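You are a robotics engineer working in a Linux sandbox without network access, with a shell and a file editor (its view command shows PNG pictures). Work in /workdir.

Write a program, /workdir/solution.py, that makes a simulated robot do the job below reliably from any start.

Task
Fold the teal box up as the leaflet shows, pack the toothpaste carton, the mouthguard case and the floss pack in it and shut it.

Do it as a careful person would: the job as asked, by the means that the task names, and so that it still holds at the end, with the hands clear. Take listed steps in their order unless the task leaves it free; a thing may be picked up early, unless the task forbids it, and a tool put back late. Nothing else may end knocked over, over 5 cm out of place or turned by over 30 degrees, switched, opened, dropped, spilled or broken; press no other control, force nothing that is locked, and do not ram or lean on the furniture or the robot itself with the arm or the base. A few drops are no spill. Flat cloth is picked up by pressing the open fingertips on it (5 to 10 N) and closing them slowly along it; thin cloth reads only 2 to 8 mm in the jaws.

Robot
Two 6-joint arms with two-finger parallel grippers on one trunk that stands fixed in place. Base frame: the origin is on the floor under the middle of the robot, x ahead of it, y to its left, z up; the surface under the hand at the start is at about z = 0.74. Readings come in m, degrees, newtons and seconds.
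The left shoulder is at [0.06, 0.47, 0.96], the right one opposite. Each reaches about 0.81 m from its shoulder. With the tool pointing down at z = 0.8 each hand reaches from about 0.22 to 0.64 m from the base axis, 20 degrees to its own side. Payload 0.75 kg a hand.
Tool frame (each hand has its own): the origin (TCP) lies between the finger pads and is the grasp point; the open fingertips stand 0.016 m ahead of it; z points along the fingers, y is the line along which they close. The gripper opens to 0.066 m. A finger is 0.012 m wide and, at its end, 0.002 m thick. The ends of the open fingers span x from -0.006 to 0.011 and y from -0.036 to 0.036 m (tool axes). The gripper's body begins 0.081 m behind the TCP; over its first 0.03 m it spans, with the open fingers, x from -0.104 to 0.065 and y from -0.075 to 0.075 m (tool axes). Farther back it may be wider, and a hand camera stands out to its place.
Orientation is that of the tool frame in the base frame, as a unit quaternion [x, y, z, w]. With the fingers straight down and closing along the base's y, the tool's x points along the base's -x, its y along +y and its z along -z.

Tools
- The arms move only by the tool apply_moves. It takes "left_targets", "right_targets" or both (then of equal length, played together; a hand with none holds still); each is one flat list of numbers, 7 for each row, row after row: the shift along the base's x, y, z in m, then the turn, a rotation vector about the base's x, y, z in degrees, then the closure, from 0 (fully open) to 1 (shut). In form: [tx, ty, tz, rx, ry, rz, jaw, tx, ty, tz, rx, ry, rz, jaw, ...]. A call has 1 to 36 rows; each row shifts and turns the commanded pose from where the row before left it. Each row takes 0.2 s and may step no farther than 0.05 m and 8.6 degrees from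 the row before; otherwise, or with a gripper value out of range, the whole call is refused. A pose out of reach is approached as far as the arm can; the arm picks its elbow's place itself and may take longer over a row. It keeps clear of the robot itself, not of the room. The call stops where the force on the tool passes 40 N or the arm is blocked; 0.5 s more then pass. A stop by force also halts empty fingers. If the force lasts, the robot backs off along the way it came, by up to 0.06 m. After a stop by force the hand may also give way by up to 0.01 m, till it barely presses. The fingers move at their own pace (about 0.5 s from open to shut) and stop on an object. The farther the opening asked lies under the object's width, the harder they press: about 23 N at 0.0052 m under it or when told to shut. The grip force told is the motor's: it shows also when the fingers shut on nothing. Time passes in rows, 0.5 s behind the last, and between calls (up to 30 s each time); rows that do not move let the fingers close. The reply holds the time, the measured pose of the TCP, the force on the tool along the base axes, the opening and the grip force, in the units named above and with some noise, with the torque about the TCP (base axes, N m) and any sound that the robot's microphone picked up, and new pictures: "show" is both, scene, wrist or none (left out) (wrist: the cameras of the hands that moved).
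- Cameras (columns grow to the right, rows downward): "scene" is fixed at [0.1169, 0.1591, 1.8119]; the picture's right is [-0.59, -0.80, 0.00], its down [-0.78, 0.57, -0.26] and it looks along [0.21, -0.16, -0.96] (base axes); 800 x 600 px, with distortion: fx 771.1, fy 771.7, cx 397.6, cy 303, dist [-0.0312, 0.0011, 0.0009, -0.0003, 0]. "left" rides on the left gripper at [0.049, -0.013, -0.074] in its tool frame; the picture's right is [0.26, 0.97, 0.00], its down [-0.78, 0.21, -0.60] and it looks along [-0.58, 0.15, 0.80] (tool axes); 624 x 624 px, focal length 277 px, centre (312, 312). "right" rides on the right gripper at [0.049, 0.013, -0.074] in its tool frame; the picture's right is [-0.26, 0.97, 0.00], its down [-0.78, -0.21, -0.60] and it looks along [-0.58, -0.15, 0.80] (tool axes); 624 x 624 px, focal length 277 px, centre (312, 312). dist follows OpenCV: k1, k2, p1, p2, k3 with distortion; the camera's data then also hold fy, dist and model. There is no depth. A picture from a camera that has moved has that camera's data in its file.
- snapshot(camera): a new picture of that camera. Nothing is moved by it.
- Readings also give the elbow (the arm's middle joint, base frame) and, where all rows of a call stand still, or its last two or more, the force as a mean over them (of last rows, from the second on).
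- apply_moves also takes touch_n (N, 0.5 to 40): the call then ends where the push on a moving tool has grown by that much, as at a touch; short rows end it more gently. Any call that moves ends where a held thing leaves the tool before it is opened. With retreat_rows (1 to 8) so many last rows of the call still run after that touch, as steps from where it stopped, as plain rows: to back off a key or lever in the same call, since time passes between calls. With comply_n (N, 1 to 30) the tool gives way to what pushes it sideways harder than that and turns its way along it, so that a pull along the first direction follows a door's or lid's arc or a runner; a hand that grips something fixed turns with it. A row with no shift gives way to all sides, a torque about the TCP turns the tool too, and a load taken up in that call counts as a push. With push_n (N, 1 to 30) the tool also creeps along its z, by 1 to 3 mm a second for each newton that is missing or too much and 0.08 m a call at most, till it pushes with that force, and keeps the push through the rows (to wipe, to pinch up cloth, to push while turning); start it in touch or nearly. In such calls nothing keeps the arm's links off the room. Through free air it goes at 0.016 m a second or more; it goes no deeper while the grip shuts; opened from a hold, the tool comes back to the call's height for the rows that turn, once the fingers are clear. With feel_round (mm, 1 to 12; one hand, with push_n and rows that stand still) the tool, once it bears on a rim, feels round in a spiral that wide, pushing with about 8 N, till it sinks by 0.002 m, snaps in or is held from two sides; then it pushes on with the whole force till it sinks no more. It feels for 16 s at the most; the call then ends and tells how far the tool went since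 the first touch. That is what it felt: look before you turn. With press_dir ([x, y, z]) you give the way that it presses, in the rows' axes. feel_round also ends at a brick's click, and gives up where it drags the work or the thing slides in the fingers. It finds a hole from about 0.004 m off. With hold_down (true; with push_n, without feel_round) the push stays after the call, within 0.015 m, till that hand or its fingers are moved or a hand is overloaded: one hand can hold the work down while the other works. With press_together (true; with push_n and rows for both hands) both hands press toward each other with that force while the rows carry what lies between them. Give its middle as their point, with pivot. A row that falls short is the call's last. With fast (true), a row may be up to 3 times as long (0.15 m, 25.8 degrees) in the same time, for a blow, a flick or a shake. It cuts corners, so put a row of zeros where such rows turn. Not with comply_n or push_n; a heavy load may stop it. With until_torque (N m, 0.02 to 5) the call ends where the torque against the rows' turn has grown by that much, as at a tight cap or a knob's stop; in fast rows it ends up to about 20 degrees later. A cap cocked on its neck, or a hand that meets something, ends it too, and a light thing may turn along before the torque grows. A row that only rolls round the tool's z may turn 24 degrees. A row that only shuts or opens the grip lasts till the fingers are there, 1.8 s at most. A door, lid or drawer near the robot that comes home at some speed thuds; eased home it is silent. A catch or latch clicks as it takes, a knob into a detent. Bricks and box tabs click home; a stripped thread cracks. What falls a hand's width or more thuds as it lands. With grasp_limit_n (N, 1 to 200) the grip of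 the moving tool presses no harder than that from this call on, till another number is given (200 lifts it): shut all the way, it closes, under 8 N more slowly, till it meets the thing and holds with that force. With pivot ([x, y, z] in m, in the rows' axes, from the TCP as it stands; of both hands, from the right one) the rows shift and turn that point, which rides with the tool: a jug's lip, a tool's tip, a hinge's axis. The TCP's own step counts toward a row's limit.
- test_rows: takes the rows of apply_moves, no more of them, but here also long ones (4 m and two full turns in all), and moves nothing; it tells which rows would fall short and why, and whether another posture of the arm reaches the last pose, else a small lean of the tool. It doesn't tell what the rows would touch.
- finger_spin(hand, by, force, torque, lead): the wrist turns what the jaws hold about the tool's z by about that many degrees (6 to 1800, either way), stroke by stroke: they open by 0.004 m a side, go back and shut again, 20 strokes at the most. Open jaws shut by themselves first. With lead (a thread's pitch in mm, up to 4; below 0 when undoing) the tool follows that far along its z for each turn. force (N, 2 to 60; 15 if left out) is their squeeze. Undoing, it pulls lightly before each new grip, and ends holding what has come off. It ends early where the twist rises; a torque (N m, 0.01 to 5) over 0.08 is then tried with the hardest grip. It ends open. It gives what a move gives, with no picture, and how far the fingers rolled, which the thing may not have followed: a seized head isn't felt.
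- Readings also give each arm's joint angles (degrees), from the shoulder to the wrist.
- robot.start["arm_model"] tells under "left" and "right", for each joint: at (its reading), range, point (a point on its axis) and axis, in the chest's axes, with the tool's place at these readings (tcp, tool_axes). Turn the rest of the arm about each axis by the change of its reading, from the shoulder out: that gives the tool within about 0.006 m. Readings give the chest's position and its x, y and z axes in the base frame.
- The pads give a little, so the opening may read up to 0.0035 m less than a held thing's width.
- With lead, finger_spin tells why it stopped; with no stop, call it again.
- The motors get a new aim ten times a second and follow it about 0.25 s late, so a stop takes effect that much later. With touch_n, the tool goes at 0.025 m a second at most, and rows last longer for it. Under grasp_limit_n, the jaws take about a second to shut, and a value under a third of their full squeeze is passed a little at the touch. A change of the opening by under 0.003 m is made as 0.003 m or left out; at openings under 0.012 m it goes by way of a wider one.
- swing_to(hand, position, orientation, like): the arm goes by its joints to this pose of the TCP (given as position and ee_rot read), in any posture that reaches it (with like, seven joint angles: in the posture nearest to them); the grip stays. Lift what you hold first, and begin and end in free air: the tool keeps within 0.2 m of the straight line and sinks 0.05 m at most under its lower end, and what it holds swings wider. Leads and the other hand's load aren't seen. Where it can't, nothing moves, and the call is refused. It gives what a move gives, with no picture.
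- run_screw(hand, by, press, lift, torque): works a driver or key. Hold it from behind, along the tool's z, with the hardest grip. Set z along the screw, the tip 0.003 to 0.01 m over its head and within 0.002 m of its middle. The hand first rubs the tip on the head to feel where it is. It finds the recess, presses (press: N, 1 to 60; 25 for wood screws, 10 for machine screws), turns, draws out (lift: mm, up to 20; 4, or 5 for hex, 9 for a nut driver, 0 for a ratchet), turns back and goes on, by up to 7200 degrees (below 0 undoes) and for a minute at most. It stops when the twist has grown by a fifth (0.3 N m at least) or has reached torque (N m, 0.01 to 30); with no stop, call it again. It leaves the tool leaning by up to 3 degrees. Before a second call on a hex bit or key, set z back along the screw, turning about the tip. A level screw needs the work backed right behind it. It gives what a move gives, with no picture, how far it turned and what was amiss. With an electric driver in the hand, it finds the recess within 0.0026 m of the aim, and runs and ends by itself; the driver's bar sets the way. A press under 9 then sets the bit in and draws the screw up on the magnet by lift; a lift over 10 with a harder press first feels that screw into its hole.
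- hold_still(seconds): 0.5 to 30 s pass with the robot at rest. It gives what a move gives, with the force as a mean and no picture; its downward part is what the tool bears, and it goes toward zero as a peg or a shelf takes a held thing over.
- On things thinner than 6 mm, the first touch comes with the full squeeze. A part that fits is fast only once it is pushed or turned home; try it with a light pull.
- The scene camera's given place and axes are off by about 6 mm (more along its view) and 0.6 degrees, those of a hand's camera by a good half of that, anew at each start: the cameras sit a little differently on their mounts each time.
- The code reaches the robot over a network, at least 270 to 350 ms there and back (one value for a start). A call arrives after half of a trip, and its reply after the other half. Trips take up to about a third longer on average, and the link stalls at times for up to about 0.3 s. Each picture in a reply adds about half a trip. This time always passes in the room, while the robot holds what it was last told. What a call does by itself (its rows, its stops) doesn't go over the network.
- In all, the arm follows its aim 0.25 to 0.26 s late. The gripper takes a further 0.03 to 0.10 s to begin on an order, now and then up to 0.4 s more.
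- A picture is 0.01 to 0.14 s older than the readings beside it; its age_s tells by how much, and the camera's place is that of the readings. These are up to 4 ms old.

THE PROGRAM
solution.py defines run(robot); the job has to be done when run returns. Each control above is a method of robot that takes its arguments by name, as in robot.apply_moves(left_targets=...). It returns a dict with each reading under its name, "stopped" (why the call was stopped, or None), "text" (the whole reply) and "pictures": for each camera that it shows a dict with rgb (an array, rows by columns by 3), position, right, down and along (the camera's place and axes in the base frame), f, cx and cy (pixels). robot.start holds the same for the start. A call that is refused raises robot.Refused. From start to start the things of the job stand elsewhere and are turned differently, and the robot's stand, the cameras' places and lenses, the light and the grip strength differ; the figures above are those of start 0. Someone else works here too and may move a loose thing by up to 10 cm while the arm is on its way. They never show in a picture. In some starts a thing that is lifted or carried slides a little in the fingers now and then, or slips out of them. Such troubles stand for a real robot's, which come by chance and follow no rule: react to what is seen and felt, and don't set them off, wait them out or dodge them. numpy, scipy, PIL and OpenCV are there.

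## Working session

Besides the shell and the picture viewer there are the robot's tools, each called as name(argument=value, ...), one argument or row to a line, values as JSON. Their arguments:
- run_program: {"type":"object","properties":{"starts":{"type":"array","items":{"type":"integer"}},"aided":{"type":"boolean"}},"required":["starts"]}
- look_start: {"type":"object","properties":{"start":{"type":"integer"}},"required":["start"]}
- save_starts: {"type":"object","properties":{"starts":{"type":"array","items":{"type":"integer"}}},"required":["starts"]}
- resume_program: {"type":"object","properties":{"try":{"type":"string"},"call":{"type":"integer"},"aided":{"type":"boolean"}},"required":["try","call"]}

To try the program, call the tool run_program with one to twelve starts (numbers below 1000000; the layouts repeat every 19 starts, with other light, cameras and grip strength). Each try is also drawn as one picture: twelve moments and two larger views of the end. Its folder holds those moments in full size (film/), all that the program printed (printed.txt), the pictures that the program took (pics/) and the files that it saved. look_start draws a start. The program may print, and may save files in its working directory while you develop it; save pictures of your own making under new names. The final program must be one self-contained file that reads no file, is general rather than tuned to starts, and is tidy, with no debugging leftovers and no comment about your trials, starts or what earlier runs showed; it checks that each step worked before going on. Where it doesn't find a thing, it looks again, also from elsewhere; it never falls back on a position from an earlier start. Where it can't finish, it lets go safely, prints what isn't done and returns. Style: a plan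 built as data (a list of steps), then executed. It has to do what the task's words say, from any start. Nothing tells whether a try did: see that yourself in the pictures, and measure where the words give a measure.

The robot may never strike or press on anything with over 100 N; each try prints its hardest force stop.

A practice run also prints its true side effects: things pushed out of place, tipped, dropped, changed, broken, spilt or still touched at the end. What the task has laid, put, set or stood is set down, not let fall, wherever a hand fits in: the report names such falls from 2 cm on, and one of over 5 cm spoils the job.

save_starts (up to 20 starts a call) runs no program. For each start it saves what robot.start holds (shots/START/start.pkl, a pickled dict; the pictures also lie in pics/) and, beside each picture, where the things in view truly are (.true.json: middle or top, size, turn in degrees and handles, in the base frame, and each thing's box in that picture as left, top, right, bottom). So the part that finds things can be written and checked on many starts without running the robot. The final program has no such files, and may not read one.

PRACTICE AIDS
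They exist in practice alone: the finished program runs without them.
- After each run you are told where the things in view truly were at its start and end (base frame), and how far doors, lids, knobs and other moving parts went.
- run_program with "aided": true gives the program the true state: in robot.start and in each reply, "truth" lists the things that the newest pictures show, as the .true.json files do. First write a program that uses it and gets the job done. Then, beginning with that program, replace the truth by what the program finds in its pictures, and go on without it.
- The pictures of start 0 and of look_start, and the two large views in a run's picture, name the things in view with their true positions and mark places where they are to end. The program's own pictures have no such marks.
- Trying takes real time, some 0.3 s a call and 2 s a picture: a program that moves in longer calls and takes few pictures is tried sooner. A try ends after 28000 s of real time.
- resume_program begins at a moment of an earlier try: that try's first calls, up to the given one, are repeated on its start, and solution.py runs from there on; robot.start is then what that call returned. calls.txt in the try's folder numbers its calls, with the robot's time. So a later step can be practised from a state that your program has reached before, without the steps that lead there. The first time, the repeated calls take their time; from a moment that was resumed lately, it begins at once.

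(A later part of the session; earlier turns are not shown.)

```bash
cd /workdir && ls && wc -l src/* dev/* && cat src/a_head.py src/b_box.py
```

```text
dev
pics
runs
shots
solution.py
src
start0
v
   126 src/a_head.py
    92 src/b_box.py
   302 src/c_track.py
   154 src/d_rig.py
   127 src/e_steps.py
     9 src/f_plan.py
    22 src/g_probe.py
     6 dev/an.py
   114 dev/arm.py
    59 dev/base0.py
    10 dev/build.py
    19 dev/cal1.py
    32 dev/cal2.py
    27 dev/cal3.py
    23 dev/cal4.py
  5781 dev/cal_004_start17.pkl
    58 dev/dry.py
    19 dev/fing.py
    55 dev/fing2.py
    66 dev/fit0.py
    64 dev/harness.py
    24 dev/kin.py
   322 dev/lib0.py
     5 dev/m.sh
    59 dev/model.py
    15 dev/mont.py
     4 dev/n.sh
    23 dev/p1.py
    20 dev/p2.py
    27 dev/p3.py
    16 dev/p4.py
    18 dev/p5.py
    21 dev/p6.py
    23 dev/p7.py
    37 dev/p8.py
    40 dev/p9.py
    14 dev/pic.py
    27 dev/rect0.py
    20 dev/t1.py
    13 dev/t2.py
    21 dev/t3.py
    25 dev/t4.py
    17 dev/tk.py
    16 dev/top.py
  7972 total
"""Fold the teal mailer box, pack the three things in it and shut it.

The box is tracked as a chain of hinged panels in the pictures of all three cameras. The same
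filter learns how far each hand truly is from where its motors say it is.

Box axes (mm): X points away from the robot, Y toward the lid, Z up from the table.
"""
from dataclasses import dataclass, field

import cv2
import numpy as np
from scipy.ndimage import map_coordinates
from scipy.spatial.transform import Rotation

TABLE = 0.74
HANDS = ("left", "right")
EX, EY, EZ = np.eye(3)


class Trouble(Exception):
    """A step did not work out."""


# ---------------------------------------------------------------- geometry

def unit(v):
    v = np.asarray(v, float)
    return v / np.maximum(np.linalg.norm(v, axis=-1, keepdims=True), 1e-12)


def sin(degrees):
    return np.sin(np.radians(degrees))


def cos(degrees):
    return np.cos(np.radians(degrees))


def wrap(degrees):
    return (degrees + 180) % 360 - 180


def turn(vector):
    """Rotation matrix of a rotation vector in degrees."""
    return Rotation.from_rotvec(np.asarray(vector, float), degrees=True).as_matrix()


def turn_between(start, end):
    return Rotation.from_matrix(end @ start.T).as_rotvec(degrees=True)


def axes(z, y):
    """Tool orientation with the fingers along z, closing along y."""
    z = unit(z)
    y = unit(np.asarray(y, float) - z * (z @ y))
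    return np.column_stack([np.cross(y, z), y, z])


def placed(rotation, position):
    frame = np.eye(4)
    frame[:3, :3], frame[:3, 3] = rotation, position
    return frame


def apply(frame, points):
    return np.asarray(points, float) @ frame[:3, :3].T + frame[:3, 3]


def nudged(frame, change):
    """The frame shifted by change[:3] (m) and turned about its origin by change[3:] (degrees)."""
    return placed(turn(change[3:]) @ frame[:3, :3], frame[:3, 3] + change[:3])


# ---------------------------------------------------------------- the arms

SHOULDER = {"left": np.array([0.06, 0.47, 0.96]), "right": np.array([0.06, -0.47, 0.96])}
JOINT_SIGN = {"left": np.array([-1, 1, 1, -1, 1, -1]), "right": np.ones(6)}
UPPER_ARM, FOREARM, WRIST_TO_TCP = np.array([0.05955, 0, 0.3]), 0.3, 0.2
JOINT_LOW = np.array([-172, -60, 35, -170, -100, -170])
JOINT_HIGH = np.array([172, 68, 174, 170, 120, 170])
FINGERTIP = np.array([0.0039, 0, 0.016])
OPEN = 66.0
MOUNT = {"left": placed(turn([-31.16, -23.97, 72.43]), [0.0488, -0.0127, -0.0743]),
         "right": placed(turn([-25.67, -33.36, 100.80]), [0.0488, 0.0127, -0.0743])}


def forward(hand, q):
    """The tool's frame, and each joint's axis and a point on it."""
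    base = turn(EZ * q[0])
    upper = base @ turn(EY * q[1])
    fore = upper @ turn(EY * q[2])
    rolled = fore @ turn(EZ * q[3])
    tool = rolled @ turn(EY * q[4]) @ turn(EZ * q[5])
    elbow = SHOULDER[hand] + upper @ UPPER_ARM
    wrist = elbow + fore[:, 2] * FOREARM
    joint_axes = np.array([EZ, base[:, 1], base[:, 1], fore[:, 2], rolled[:, 1], tool[:, 2]])
    points = np.array([SHOULDER[hand], SHOULDER[hand], elbow, wrist, wrist, wrist])
    return placed(tool, wrist + tool[:, 2] * WRIST_TO_TCP), joint_axes, points


def inverse(hand, tool, near):
    """The joint angles for a tool frame that lie nearest to the given ones."""
    reach = tool[:3, 3] - tool[:3, 2] * WRIST_TO_TCP - SHOULDER[hand]
    length, crank = np.linalg.norm(UPPER_ARM), np.arctan2(UPPER_ARM[0], UPPER_ARM[2])
    bend = np.arccos(np.clip((reach @ reach - length ** 2 - FOREARM ** 2) / (2 * length * FOREARM), -1, 1))
    lift = (np.arctan2(np.hypot(*reach[:2]), reach[2])
            - np.arctan2(FOREARM * np.sin(bend), length + FOREARM * np.cos(bend)))
    arm = np.degrees([np.arctan2(reach[1], reach[0]), lift - crank, bend + crank])
    rest = (turn(EZ * arm[0]) @ turn(EY * (arm[1] + arm[2]))).T @ tool[:3, :3]
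    options = []
    for s in (1, -1):
        wrist = np.degrees([np.arctan2(s * rest[1, 2], s * rest[0, 2]),
                            s * np.arccos(np.clip(rest[2, 2], -1, 1)),
                            np.arctan2(s * rest[2, 1], -s * rest[2, 0])])
        options.append(np.r_[arm, near[3:] + wrap(wrist - near[3:])])
    return min(options, key=lambda q: np.abs(q - near).sum())


def gravity_torques(hand, q):
    tool, joint_axes, points = forward(hand, q)
    shoulder, elbow, wrist = points[[0, 2, 3]]
    masses = [(0.8, 0.3 * shoulder + 0.7 * elbow, 1), (0.75, (elbow + wrist) / 2, 2),
              (0.85, wrist + tool[:3, :3] @ [-0.015, 0, 0.09], 5)]
    return sum(9.81 * mass * np.cross(centre - points, joint_axes)[:, 2] * (np.arange(6) <= last)
               for mass, centre, last in masses)


# ---------------------------------------------------------------- the box

def mirrored(outline, sx=-1, sy=1):
    points = [(sx * x, sy * y) for x, y in outline]
    return points if sx * sy > 0 else points[::-1]


def symmetric(right_half):
    return right_half + mirrored(right_half)


HALF_CARD = 1.5
SIDE = [(86.5, -73.3), (139.5, -73.3), (139.5, 73.3), (86.5, 73.3)]
EAR = [(88.6, 73.3), (137.6, 73.3), (137.6, 112.4), (127.8, 132.4), (89.6, 132.4)]
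WING = [(82.2, 134.7), (89.8, 137.1), (99.6, 142.5), (108.9, 153), (118.3, 167.4), (127.4, 185.2),
        (127.4, 249.2), (82.2, 266.1)]

# name: parent, a point on the crease, the crease's axis, the outline in the flat blank (anticlockwise)
PANELS = {
    "floor": (None, (0, 0), (0, 0), symmetric([(86.5, -76.5), (86.5, 76.5)])),
    "near side": ("floor", (-86.5, 0), (0, 1), mirrored(SIDE)),
    "far side": ("floor", (86.5, 0), (0, -1), SIDE),
    "near front ear": ("near side", (0, -73.3), (-1, 0), mirrored(EAR, -1, -1)),
    "far front ear": ("far side", (0, -73.3), (-1, 0), mirrored(EAR, 1, -1)),
    "near back ear": ("near side", (0, 73.3), (1, 0), mirrored(EAR)),
    "far back ear": ("far side", (0, 73.3), (1, 0), EAR),
    "front wall": ("floor", (0, -76.5), (-1, 0), symmetric([(86.5, -129.6), (86.5, -76.5)])),
    "wall top": ("front wall", (0, -129.6), (-1, 0), symmetric([(83.5, -136.4), (83.5, -129.6)])),
    "inner wall": ("wall top", (0, -136.4), (-1, 0), symmetric([(81, -186.7), (83.5, -136.4)])),
    "back wall": ("floor", (0, 76.5), (1, 0), symmetric([(86.5, 76.5), (86.5, 129.6)])),
    "lid": ("back wall", (0, 129.6), (1, 0), symmetric([(82.2, 129.6), (82.2, 273.1)])),
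    "near wing": ("lid", (-82.2, 0), (0, 1), mirrored(WING)),
    "far wing": ("lid", (82.2, 0), (0, -1), WING),
    "flap": ("lid", (0, 273.1), (1, 0), symmetric([(77, 273.1), (65.3, 318.6)])),
}
NAMES = list(PANELS)
PARENT = [NAMES.index(PANELS[name][0] or name) for name in NAMES]
CREASE_POINT = np.array([(*PANELS[name][1], 0) for name in NAMES]) / 1000
CREASE_AXIS = np.array([(*PANELS[name][2], 0) for name in NAMES], float)


def panel_frames(pose, angles):
    """Each panel's frame for a pose (x, y, yaw) and the crease angles in the order of NAMES[1:]."""
    frames = [placed(turn(EZ * pose[2]), [pose[0], pose[1], TABLE + HALF_CARD / 1000])]
    for i, rotation in enumerate(turn(CREASE_AXIS[1:] * np.asarray(angles)[:, None]), 1):
        frames.append(frames[PARENT[i]] @ placed(rotation, CREASE_POINT[i] - rotation @ CREASE_POINT[i]))
    return np.array(frames)


def survey_panels():
    """The panels as bounding planes, as points along their rims, and which creases carry them."""
    planes, cut, rims = [], [], []
    carried = np.eye(len(NAMES), dtype=bool)
    for i, name in enumerate(NAMES):
        carried[i] |= carried[PARENT[i]]
        creases = [k for k in range(1, len(NAMES)) if i in (k, PARENT[k])]
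        corners = np.array([(x, y, 0) for x, y in PANELS[name][3]]) / 1000
        bounds = [(*EZ, HALF_CARD / 1000, False), (*-EZ, HALF_CARD / 1000, False)]
        for a, b in zip(corners, np.roll(corners, -1, 0)):
            along = unit(b - a)
            out = np.cross(along, EZ)
            folded = any(np.abs(np.cross([a, b] - CREASE_POINT[k], CREASE_AXIS[k])).max() < 1e-4 for k in creases)
            bounds.append((*out, out @ a, not folded))
            count = int(max(1, np.linalg.norm(b - a) // 0.004))
            for point in a + np.outer((np.arange(count) + 0.5) / count, b - a):
                on_tab = point[1] < -0.186 and 0.028 < abs(point[0]) < 0.066
                rims += [(i, *(point + side * EZ * HALF_CARD / 1000), *along) for side in (1, -1) if not on_tab]
        bounds = np.array(bounds + bounds[:1] * (10 - len(bounds)))
        planes.append(bounds[:, :4])
        cut.append(bounds[:, 4] > 0)
    rims = np.array(rims)
    return np.array(planes), np.array(cut), rims[:, 0].astype(int), rims[:, 1:4], rims[:, 4:], carried


PLANES, CUT_EDGE, RIM_PANEL, RIM_POINT, RIM_ALONG, CARRIED_BY = survey_panels()


def cast_rays(frames, eye, targets):
    """Where rays from the eye first meet the card (1 is at the target), and whether it is teal there."""
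    normals = np.einsum("pij,pkj->kpi", frames[:, :3, :3], PLANES[..., :3])
    gaps = PLANES[..., 3].T + np.einsum("kpi,pi->kp", normals, frames[:, :3, 3] - eye)
    rates = (normals @ (targets - eye).T).astype(np.float32)
    rates[rates == 0] = 1e-9
    crossings = gaps[..., None].astype(np.float32) / rates
    entries = np.where(rates < 0, crossings, 0)
    entry, leave = entries.max(0), np.where(rates > 0, crossings, np.inf).min(0)
    entry[entry >= leave] = np.inf
    panel, ray = entry.argmin(0), np.arange(len(targets))
    face = entries[:, panel, ray].argmax(0)
    return entry[panel, ray], np.isfinite(entry[panel, ray]) & ~CUT_EDGE[panel, face]
```

```bash
cd /workdir && cat src/c_track.py src/d_rig.py
```

```text
# ---------------------------------------------------------------- seeing

class Picture:
    def __init__(self, camera, data):
        self.camera, self.data, self.rgb = camera, data, data["rgb"]
        self.focal = np.array([data["f"], data.get("fy", data["f"])])
        self.centre = np.array([data["cx"], data["cy"]]) - 0.5
        given = np.column_stack([data["right"], data["down"], data["along"]])
        self.frame = placed(Rotation.from_matrix(given).as_matrix(), data["position"])
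        smooth = cv2.GaussianBlur(self.rgb.astype(np.float32), (0, 0), 0.7)
        r, g, b = np.moveaxis(smooth, 2, 0)
        self.brightness = smooth.max(2)
        self.chroma = (g + b) / 2 - r
        strength = (np.minimum(g, b) - r) / (g + r + 20)
        self.teal = (np.clip((strength - 0.08) / 0.1, 0, 1) * (b < 1.3 * g) * (g < 1.5 * b)).astype(np.float32)
        dark = ((self.brightness < 62) & (self.teal < 0.5)).astype(np.uint8)
        dark = cv2.dilate(cv2.morphologyEx(dark, cv2.MORPH_OPEN, np.ones((7, 7))), np.ones((7, 7)))
        self.clear = 1 - dark.astype(np.float32)

    def project(self, frame, points):
        local = (points - frame[:3, 3]) @ frame[:3, :3]
        x, y = np.moveaxis(local[..., :2] / np.maximum(local[..., 2:], 1e-3), -1, 0)
        k1, k2, p1, p2, k3 = self.data.get("dist", np.zeros(5))
        r = np.minimum(x * x + y * y, 2)
        gain = 1 + r * (k1 + r * (k2 + r * k3))
        bent = [x * gain + 2 * p1 * x * y + p2 * (r + 2 * x * x), y * gain + p1 * (r + 2 * y * y) + 2 * p2 * x * y]
        return np.stack(bent, -1) * self.focal + self.centre


def sample(image, pixels, order=1):
    return map_coordinates(image, np.moveaxis(pixels[..., ::-1], -1, 0), order=order)


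def profiles(pixels, normals, span):
    """Offsets up to span, and the pixels along each normal in half steps, 3 px farther both ways."""
    steps = np.arange(-span - 3, span + 3.01, 0.5)
    return steps[6:-6], pixels[:, None] + normals[:, None] * steps[:, None]


def best_offsets(offsets, strength):
    """Where each row of edge strengths peaks, to a fraction of a pixel, and how high."""
    row = np.arange(len(strength))
    peak = np.argmax(strength * np.exp(-0.5 * (offsets / offsets[-1]) ** 2), 1)
    before, at, after = (strength[row, np.clip(peak + k, 0, len(offsets) - 1)] for k in (-1, 0, 1))
    return offsets[peak] + 0.5 * np.clip((before - after) / (2 * (before - 2 * at + after) - 1e-6), -0.5, 0.5), at


def fit_mount(picture, width):
    """The hand camera's frame in the tool, found from the outline of the fingers."""
    points, along = [], []
    for s in (1, -1):
        for back in np.arange(2, 30, 1.5):
            points += [[8.72 + 0.207 * back, s * (width / 2 + 2.5 + 0.414 * back), 16 - back],
                       [-0.96 - 0.35 * back, s * (width / 2 + 0.094 * back), 16 - back]]
            along += [[0.207 * s, 0.414, -s], [0.35 * s, -0.094, s]]
        for x in np.linspace(0.5, 7.3, 10):
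            points.append([x, s * width / 2, 16])
            along.append([s, 0, 0])
    points, along = np.array(points) / 1000, np.array(along)
    prior, change = np.repeat([0.003, 0.3], 3), np.zeros(6)

    def seen(at, change):
        return picture.project(nudged(MOUNT[picture.camera], change), at)

    for span in (24, 16, 10, 5, 3):
        pixels = seen(points, change)
        normals = unit(seen(points + along * 1e-4, change) - pixels)[:, ::-1] * [1, -1]
        offsets, line = profiles(pixels, normals, span)
        grey = sample(picture.brightness, line)
        found, strength = best_offsets(offsets, np.where(grey[:, :-12] < 70, grey[:, 8:-4] - grey[:, 4:-8], 0))
        edges = pixels + normals * found[:, None]
        for _ in range(4):
            miss = np.sum((seen(points, change) - edges) * normals, 1)
            slope = np.column_stack([np.sum((seen(points, change + step) - edges) * normals, 1) - miss
                                     for step in np.diag(prior) / 100]) * 100
            weight = (strength > 15) / (1 + (5 * miss / span) ** 2)
            change -= prior * np.linalg.solve(slope.T @ (slope * weight[:, None]) + np.eye(6),
                                              slope.T @ (weight * miss) + change / prior)
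    return nudged(MOUNT[picture.camera], change), np.mean((strength > 15) & (np.abs(miss) < 0.7))


POSE, ANGLES, SCENE = slice(0, 3), slice(3, 17), slice(35, 41)
JOINTS = {"left": slice(17, 23), "right": slice(26, 32)}
SHIFT = {"left": slice(23, 26), "right": slice(32, 35)}
JOINT_DOUBT = np.array([1.0, 1.5, 1.5, 2.0, 2.0, 2.0])


class Tracker:
    """A Kalman filter over the box's pose and creases and the errors of both arms and the scene camera."""

    def __init__(self):
        arm = [*JOINT_DOUBT, 0.003, 0.003, 0.003]
        self.x = np.zeros(41)
        self.cov = np.diag(np.r_[0.02, 0.02, 5, np.full(14, 0.5), arm, arm, np.repeat([0.006, 0.6], 3)] ** 2)
        self.joints, self.mount = {}, dict(MOUNT)
        self.random = np.random.default_rng(0)

    def angle(self, name):
        return self.x[2 + NAMES.index(name)]

    def doubt(self, name):
        i = 2 + NAMES.index(name)
        return np.sqrt(self.cov[i, i])

    def expect(self, name, angle, doubt):
        i = 2 + NAMES.index(name)
        self.cov[i], self.cov[:, i] = 0, 0
        self.x[i], self.cov[i, i] = angle, doubt ** 2

    def may_have_slid(self, millimetres):
        self.cov[POSE, POSE] += np.diag([millimetres / 1000, millimetres / 1000, millimetres / 3]) ** 2

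    def arm_moved(self, hand, joints):
        travel = np.abs(joints - self.joints.get(hand, joints))
        self.cov[JOINTS[hand], JOINTS[hand]] += np.diag(0.005 * travel)
        self.cov[SHIFT[hand], SHIFT[hand]] += np.eye(3) * 1e-8 * travel.sum()
        self.joints[hand] = joints

    def frames(self, x=None):
        x = self.x if x is None else x
        return panel_frames(x[POSE], x[ANGLES])

    def tool(self, hand, joints=None, x=None):
        """The tool's true frame at these joint readings."""
        x = self.x if x is None else x
        tool = forward(hand, (self.joints[hand] if joints is None else joints) + x[JOINTS[hand]])[0]
        return placed(tool[:3, :3], tool[:3, 3] + x[SHIFT[hand]])

    def camera(self, picture, x=None):
        x = self.x if x is None else x
        if picture.camera == "scene":
            return nudged(picture.frame, x[SCENE])
        return self.tool(picture.camera, x=x) @ self.mount[picture.camera]

    def hidden(self, picture, eye, points):
        """Which points the robot's own arms or base plate hide."""
        rays = points - eye
        hidden = (picture.camera == "scene") & (eye[0] + rays[:, 0] * (0.84 - eye[2]) / rays[:, 2] < 0.185)
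        for hand in set(HANDS) - {picture.camera}:
            links = forward(hand, self.joints[hand] + self.x[JOINTS[hand]])[2][[0, 2, 3]]
            balls = [(c, 0.055) for a, b in zip(links, links[1:]) for c in np.linspace(a, b, 8)]
            balls += [(apply(self.tool(hand), c), radius) for c, radius in (
                ((0, 0, -0.14), 0.06), ((-0.095, 0, -0.115), 0.05), ((0.045, 0, -0.09), 0.04),
                ((0, 0.045, -0.09), 0.045), ((0, -0.045, -0.09), 0.045), ((0, 0, -0.035), 0.03))]
            for centre, radius in balls:
                nearest = np.clip(rays @ (centre - eye) / np.sum(rays * rays, 1), 0, 1)
                hidden |= np.linalg.norm(eye + rays * nearest[:, None] - centre, axis=1) < radius
        return hidden

    def edges(self, picture, x, probe=1.5, ignore=()):
        """The rim points at which teal should end: panel, point, pixel, outward normal and m per pixel."""
        frames, camera = self.frames(x), self.camera(picture, x)
        eye = camera[:3, 3]
        points = np.einsum("nij,nj->ni", frames[RIM_PANEL, :3, :3], RIM_POINT) + frames[RIM_PANEL, :3, 3]
        along = np.einsum("nij,nj->ni", frames[RIM_PANEL, :3, :3], RIM_ALONG)
        pixels, depth = picture.project(camera, points), (points - eye) @ camera[:3, 2]
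        keep = np.flatnonzero((depth > 0.02) & (sample(picture.clear, pixels) > 0.5) & ~np.isin(RIM_PANEL, ignore))
        keep = keep[~self.hidden(picture, eye, points[keep])]
        keep = keep[cast_rays(frames, eye, points[keep])[0] > 1 - 0.0005 / depth[keep]]
        points, pixels, along = points[keep], pixels[keep], along[keep]
        tangents = picture.project(camera, points + along * 1e-4) - pixels
        normals = unit(tangents)[:, ::-1] * [1, -1]
        across = unit(np.cross(along, points - eye))
        rate = np.sum((picture.project(camera, points + across * 1e-4) - pixels) * normals, 1) / 1e-4
        across /= np.where(np.abs(rate) < 1, 1, rate)[:, None]
        ahead, behind = (cast_rays(frames, eye, points + s * probe * across)[1] for s in (1, -1))
        out = np.where(behind, 1, -1)[:, None]
        lit = np.cross(along, frames[RIM_PANEL[keep], :3, 2])[:, 2] > 0.3
        use = (ahead != behind) & (lit | ~cast_rays(frames, eye, points + 2.5 * probe * out * across)[1])
        return RIM_PANEL[keep][use], points[use], pixels[use], (normals * out)[use], (across * out)[use]

    def slopes(self, picture, x, panels, points, across):
        """How many pixels each edge point moves outward for a change of each state."""
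        frames, pull = self.frames(x), across / np.sum(across * across, 1, keepdims=True)

        def about(axis, pivot):
            return np.radians(np.sum(pull * np.cross(axis, points - pivot), 1))

        slopes = np.zeros((len(points), 41))
        slopes[:, POSE] = np.column_stack([pull[:, :2], about(EZ, frames[0, :3, 3])])
        for i in range(1, len(NAMES)):
            slopes[:, 2 + i] = CARRIED_BY[panels, i] * about(frames[i, :3, :3] @ CREASE_AXIS[i],
                                                            apply(frames[i], CREASE_POINT[i]))
        hand = picture.camera
        if hand == "scene":
            eye = self.camera(picture, x)[:3, 3]
            slopes[:, SCENE] = -np.column_stack([pull, *(about(axis, eye) for axis in np.eye(3))])
        else:
            _, joint_axes, pivots = forward(hand, self.joints[hand] + x[JOINTS[hand]])
            slopes[:, JOINTS[hand]] = -np.column_stack(list(map(about, joint_axes, pivots + x[SHIFT[hand]])))
            slopes[:, SHIFT[hand]] = -pull
        return slopes

    @staticmethod
    def find_edges(picture, pixels, normals, span):
        """How far outward of each pixel the teal ends, and whether it does so within span."""
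        offsets, line = profiles(pixels, normals, span)
        chroma, teal, clear = (sample(image, line) for image in (picture.chroma, picture.teal, picture.clear))
        faded = (teal[:, 9:-3] < 0.5) | (np.minimum(chroma[:, 7:-5], chroma[:, 9:-3]) < 0.55 * chroma[:, 2:-10])
        ends = (teal[:, 2:-10] > 0.7) & faded & (clear[:, 8:-4] > 0.9)
        found, strength = best_offsets(offsets, (chroma[:, 4:-8] - chroma[:, 8:-4]) * ends)
        return found, strength > 6

    def align_roughly(self, picture, x, ignore):
        """A random search within the present doubt for the state that covers the teal best."""
        root = np.linalg.cholesky(self.cov + 1e-12 * np.eye(41))
        mean, spread = np.linalg.solve(root, x - self.x), np.eye(41) * 1.3
        for blur in (10, 6, 3):
            x = self.x + root @ mean
            panels, points, pixels, normals, across = (a[::2] for a in self.edges(picture, x, 4, ignore))
            if len(panels) < 10:
                break
            slopes = self.slopes(picture, x, panels, points, across) @ root
            basis = np.linalg.svd(slopes, full_matrices=False)[2][:8]
            cover = cv2.GaussianBlur((picture.teal - 0.5) * picture.clear, (0, 0), blur / 2)
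            step, doubt = np.zeros(len(basis)), basis @ spread @ basis.T
            for _ in range(4):
                trials = np.vstack([step, self.random.multivariate_normal(step, doubt, 400)])
                moved = pixels + (trials @ (slopes @ basis.T).T)[..., None] * normals
                score = (sample(cover, moved - blur * normals, 0) - sample(cover, moved + blur * normals, 0)).sum(1)
                best = trials[np.argsort(np.sum((mean + trials @ basis) ** 2, 1) - 2 * score)[:30]]
                step, doubt = best.mean(0), np.cov(best.T) + 0.15 * doubt
            mean, spread = mean + step @ basis, spread * 0.3
        return self.x + root @ mean

    def align(self, picture, x, spans, ignore=()):
        """Fit the edges; returns the state and its covariance."""
        cov = self.cov
        for span in spans:
            panels, points, pixels, normals, across = self.edges(picture, x, ignore=ignore)
            found, ok = self.find_edges(picture, pixels, normals, span)
            slopes = self.slopes(picture, x, panels, points, across)
            wanted = found + slopes @ (x - self.x)
            for _ in range(4):
                miss = wanted - slopes @ (x - self.x)
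                weight = ok / (1 + (4 * miss / span) ** 2) / (1.5 + span / 4) ** 2
                cov = np.linalg.solve(np.eye(41) + self.cov @ slopes.T @ (slopes * weight[:, None]), self.cov)
                x = self.x + cov @ slopes.T @ (weight * wanted)
        return x, (cov + cov.T) / 2

    def agreement(self, picture, x, span=2):
        """For each panel, how many of its edge points were found and how many were expected."""
        panels, _, pixels, normals, _ = self.edges(picture, x)
        ok = self.find_edges(picture, pixels, normals, span)[1]
        return np.bincount(panels, ok, len(NAMES)), np.bincount(panels, minlength=len(NAMES))

    def scan(self, picture, x, panel):
        """The angle of a crease at which the picture agrees best, or None if it doesn't tell."""
        i, doubt = 2 + panel, self.doubt(NAMES[panel])
        angles = np.arange(max(0, self.x[i] - 3 * doubt), min(130, self.x[i] + 3 * doubt), 2.5)
        scores = []
        for angle in angles:
            found, expected = self.agreement(picture, np.r_[x[:i], angle, x[i + 1:]], 3)
            scores.append(np.sum(found - 0.5 * expected) - 0.5 * ((angle - self.x[i]) / doubt) ** 2)
        best = np.argmax(scores)
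        rivals = np.array(scores)[np.abs(angles - angles[best]) > 12]
        return angles[best] if len(rivals) == 0 or scores[best] > rivals.max() + 2 else None

    def search(self, picture, turns):
        """Look for the box all over the table, turned by any of these angles from its last known yaw."""
        camera, cell = self.camera(picture), 0.004
        eye, pose = camera[:3, 3], self.x[POSE].copy()
        grid = np.stack(np.meshgrid(np.arange(-0.3, 1.1, cell), np.arange(-0.9, 0.9, cell)), -1)
        ground = np.concatenate([grid, np.full_like(grid[..., :1], TABLE)], -1)
        view = sample((picture.teal - 0.5) * picture.clear, picture.project(camera, ground))
        view[self.hidden(picture, eye, ground.reshape(-1, 3)).reshape(view.shape)] = 0
        shape = np.zeros((181, 181), np.uint8)
        for frame, name in zip(self.frames(), NAMES):
            rays = apply(frame, [(x / 1000, y / 1000, 0) for x, y in PANELS[name][3]]) - eye
            shadow = eye[:2] + rays[:, :2] * (TABLE - eye[2]) / rays[:, 2:]
            cv2.fillConvexPoly(shape, np.int32(np.round((shadow - pose[:2]) / cell + 90)), 1)
        pattern = 2 * shape.astype(np.float32) - cv2.dilate(shape, np.ones((11, 11)))
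        matches = []
        for angle in turns:
            turned = cv2.warpAffine(pattern, cv2.getRotationMatrix2D((90, 90), -float(angle), 1), (181, 181))
            _, score, _, (column, row) = cv2.minMaxLoc(cv2.matchTemplate(view, turned, cv2.TM_CCORR))
            matches.append((score, *grid[row + 90, column + 90], wrap(pose[2] + angle)))
        self.x[POSE] = max(matches)[1:]
        self.cov[POSE], self.cov[:, POSE] = 0, 0
        self.may_have_slid(10)

    def update(self, picture):
        """Take a picture in. Returns the share of the expected edges that it shows; a poor fit is dropped."""
        before = self.x.copy(), self.cov.copy()
        unsure = [i for i in range(1, len(NAMES)) if self.doubt(NAMES[i]) > 5]
        ignore = np.flatnonzero(CARRIED_BY[:, unsure].any(1))
        x = self.align_roughly(picture, self.x, ignore)
        x = self.align(picture, x, (10, 6, 3), ignore)[0]
        for panel in unsure:
            angle = self.scan(picture, x, panel)
            if angle is not None:
                x[2 + panel] = angle
                self.expect(NAMES[panel], angle, 4)
        unsure = [i for i in unsure if self.doubt(NAMES[i]) > 5]
        self.x, self.cov = self.align(picture, x, (4, 3, 2), np.flatnonzero(CARRIED_BY[:, unsure].any(1)))
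        found, expected = (counts.sum() for counts in self.agreement(picture, self.x))
        share = found / max(expected, 40)
        if share < 0.55:
            self.x, self.cov = before
        return share


# ---------------------------------------------------------------- moving

DEAD_BAND = np.array([0.15, 1.05, 0.37, 0.12, 0.2, 0.1])
SAG = np.array([0, 0.18, 0.03, 0.3, 0.15, 0])
DOWN = axes(-EZ, EY)


@dataclass
class Way:
    """A place for the middle of the fingertips (base frame), the tool's axes and the opening (mm)."""
    position: np.ndarray
    rotation: np.ndarray
    opening: float = None


class Spot:
    """Axes that lie on the table, in which ways are given in mm."""

    def __init__(self, x, y, yaw):
        self.pose = np.array([x, y, yaw])
        self.frame = placed(turn(EZ * yaw), [x, y, TABLE])

    def __call__(self, point, rotation, opening=None):
        return Way(apply(self.frame, np.divide(point, 1000)), self.frame[:3, :3] @ rotation, opening)

    def local(self, position):
        return (position - self.frame[:3, 3]) @ self.frame[:3, :3] * 1000


class Arm:
    """Turns ways into rows, making up for the joints' friction, sag and reading errors."""

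    def __init__(self, hand, tracker, reading):
        self.hand, self.tracker, self.slack = hand, tracker, np.zeros(6)
        self.read(reading)
        self.settle()
        self.opening = self.width

    def read(self, reading):
        joints = np.array(reading[self.hand + "_joint angles"])[[0, 1, 3, 4, 5, 6]] * JOINT_SIGN[self.hand]
        tool, joint_axes, points = forward(self.hand, joints)
        slopes = np.cross(joint_axes, tool[:3, 3] - points)
        miss = reading[self.hand + "_position"] - tool[:3, 3]
        self.joints = joints + np.degrees(slopes @ np.linalg.solve(slopes.T @ slopes + 0.01 * np.eye(3), miss))
        self.tracker.arm_moved(self.hand, self.joints)
        self.width = reading[self.hand + "_grip_width"] * 1000
        self.force = np.array(reading[self.hand + "_contact_force"])

    def command_for(self, joints):
        return forward(self.hand, joints + self.slack - SAG * gravity_torques(self.hand, joints))[0]

    def settle(self):
        """Take the arm's present place as the one that its command stands for."""
        self.goal = self.joints
        self.command = self.command_for(self.goal)

    def way_at(self, joints):
        tool = self.tracker.tool(self.hand, joints)
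        return Way(apply(tool, FINGERTIP), tool[:3, :3])

    def here(self):
        return self.way_at(self.joints)

    def joints_for(self, way, near):
        error, shift = self.tracker.x[JOINTS[self.hand]], self.tracker.x[SHIFT[self.hand]]
        tool = placed(way.rotation, way.position - way.rotation @ FINGERTIP - shift)
        return inverse(self.hand, tool, near + error) - error

    def rows(self, ways, step, degrees):
        rows, start = [], self.way_at(self.goal)
        for way in ways:
            self.opening = self.opening if way.opening is None else way.opening
            closure = float(np.clip(1 - self.opening / OPEN, 0, 1))
            shift, swing = way.position - start.position, turn_between(start.rotation, way.rotation)
            count = int(np.ceil(max(1, np.linalg.norm(shift) * 1000 / step, np.linalg.norm(swing) / degrees)))
            for part in np.arange(1, count + 1) / count:
                between = Way(start.position + shift * part, turn(swing * part) @ start.rotation)
                joints = self.joints_for(between, self.goal)
                self.slack = np.clip(self.slack + 10 * (joints - self.goal), -DEAD_BAND, DEAD_BAND)
                self.goal, command = joints, self.command_for(joints)
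                row = np.r_[command[:3, 3] - self.command[:3, 3], turn_between(self.command[:3, :3], command[:3, :3])]
                pieces = int(np.ceil(max(1, np.linalg.norm(row[:3]) / 0.0495, np.linalg.norm(row[3:]) / 8.5)))
                rows += [[*map(float, row / pieces), closure]] * pieces
                self.command = command
            start = way
        return rows


class Rig:
    """The robot with its cameras."""

    PARKED = {"left": (0.27, 0.55, 1.03), "right": (0.27, -0.5, 1.03)}

    def __init__(self, robot):
        self.robot, self.tracker = robot, Tracker()
        self.arms = {hand: Arm(hand, self.tracker, robot.start) for hand in HANDS}
        self.reply = robot.start

    def call(self, control, **arguments):
        self.reply = getattr(self.robot, control)(**arguments)
        if "left_position" in self.reply:
            for arm in self.arms.values():
                arm.read(self.reply)
        return self.reply

    def move(self, step=40, degrees=7.5, pressing=False, options=None, **ways):
        """Lead one or both hands through their ways. Returns whether they went all the way."""
        rows = {hand: self.arms[hand].rows(ways[hand], step, degrees) for hand in ways}
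        count, whole = max(map(len, rows.values())), True
        for part in rows.values():
            part += [[0] * 6 + part[-1][6:]] * (count - len(part))
        for first in range(0, count, 36):
            targets = {hand + "_targets": sum(part[first:first + 36], []) for hand, part in rows.items()}
            reply = self.call("apply_moves", **targets, **(options or {}))
            if reply["stopped"] or "out of reach" in reply["text"]:
                whole = False
                break
        if not (whole and pressing):
            for hand in ways:
                self.arms[hand].settle()
        return whole

    def wait(self, seconds):
        self.call("hold_still", seconds=seconds)

    def picture(self, camera):
        return Picture(camera, self.call("snapshot", camera=camera)["pictures"][camera])

    def look(self, camera):
        return self.tracker.update(self.picture(camera))

    def box(self):
        return Spot(*self.tracker.x[POSE])

    def travel(self, **ways):
        """Go to a way over the top of everything on the table."""
        routes = {}
        for hand, way in ways.items():
            here = self.arms[hand].here()
            height = max(TABLE + 0.12, here.position[2], way.position[2])
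            routes[hand] = [Way(np.r_[here.position[:2], max(here.position[2], TABLE + 0.12)], here.rotation),
                            Way(np.r_[way.position[:2], max(way.position[2], TABLE + 0.12)], way.rotation, way.opening),
                            way]
        return self.move(**routes)

    def park(self, *hands):
        """Clear the scene camera's view."""
        ways = {hand: Way(np.array(self.PARKED[hand]), axes(-EZ, EX if hand == "left" else -EX)) for hand in hands}
        away = {hand: way for hand, way in ways.items()
                if np.linalg.norm(self.arms[hand].here().position - way.position) > 0.03}
        if away:
            self.travel(**away)
```

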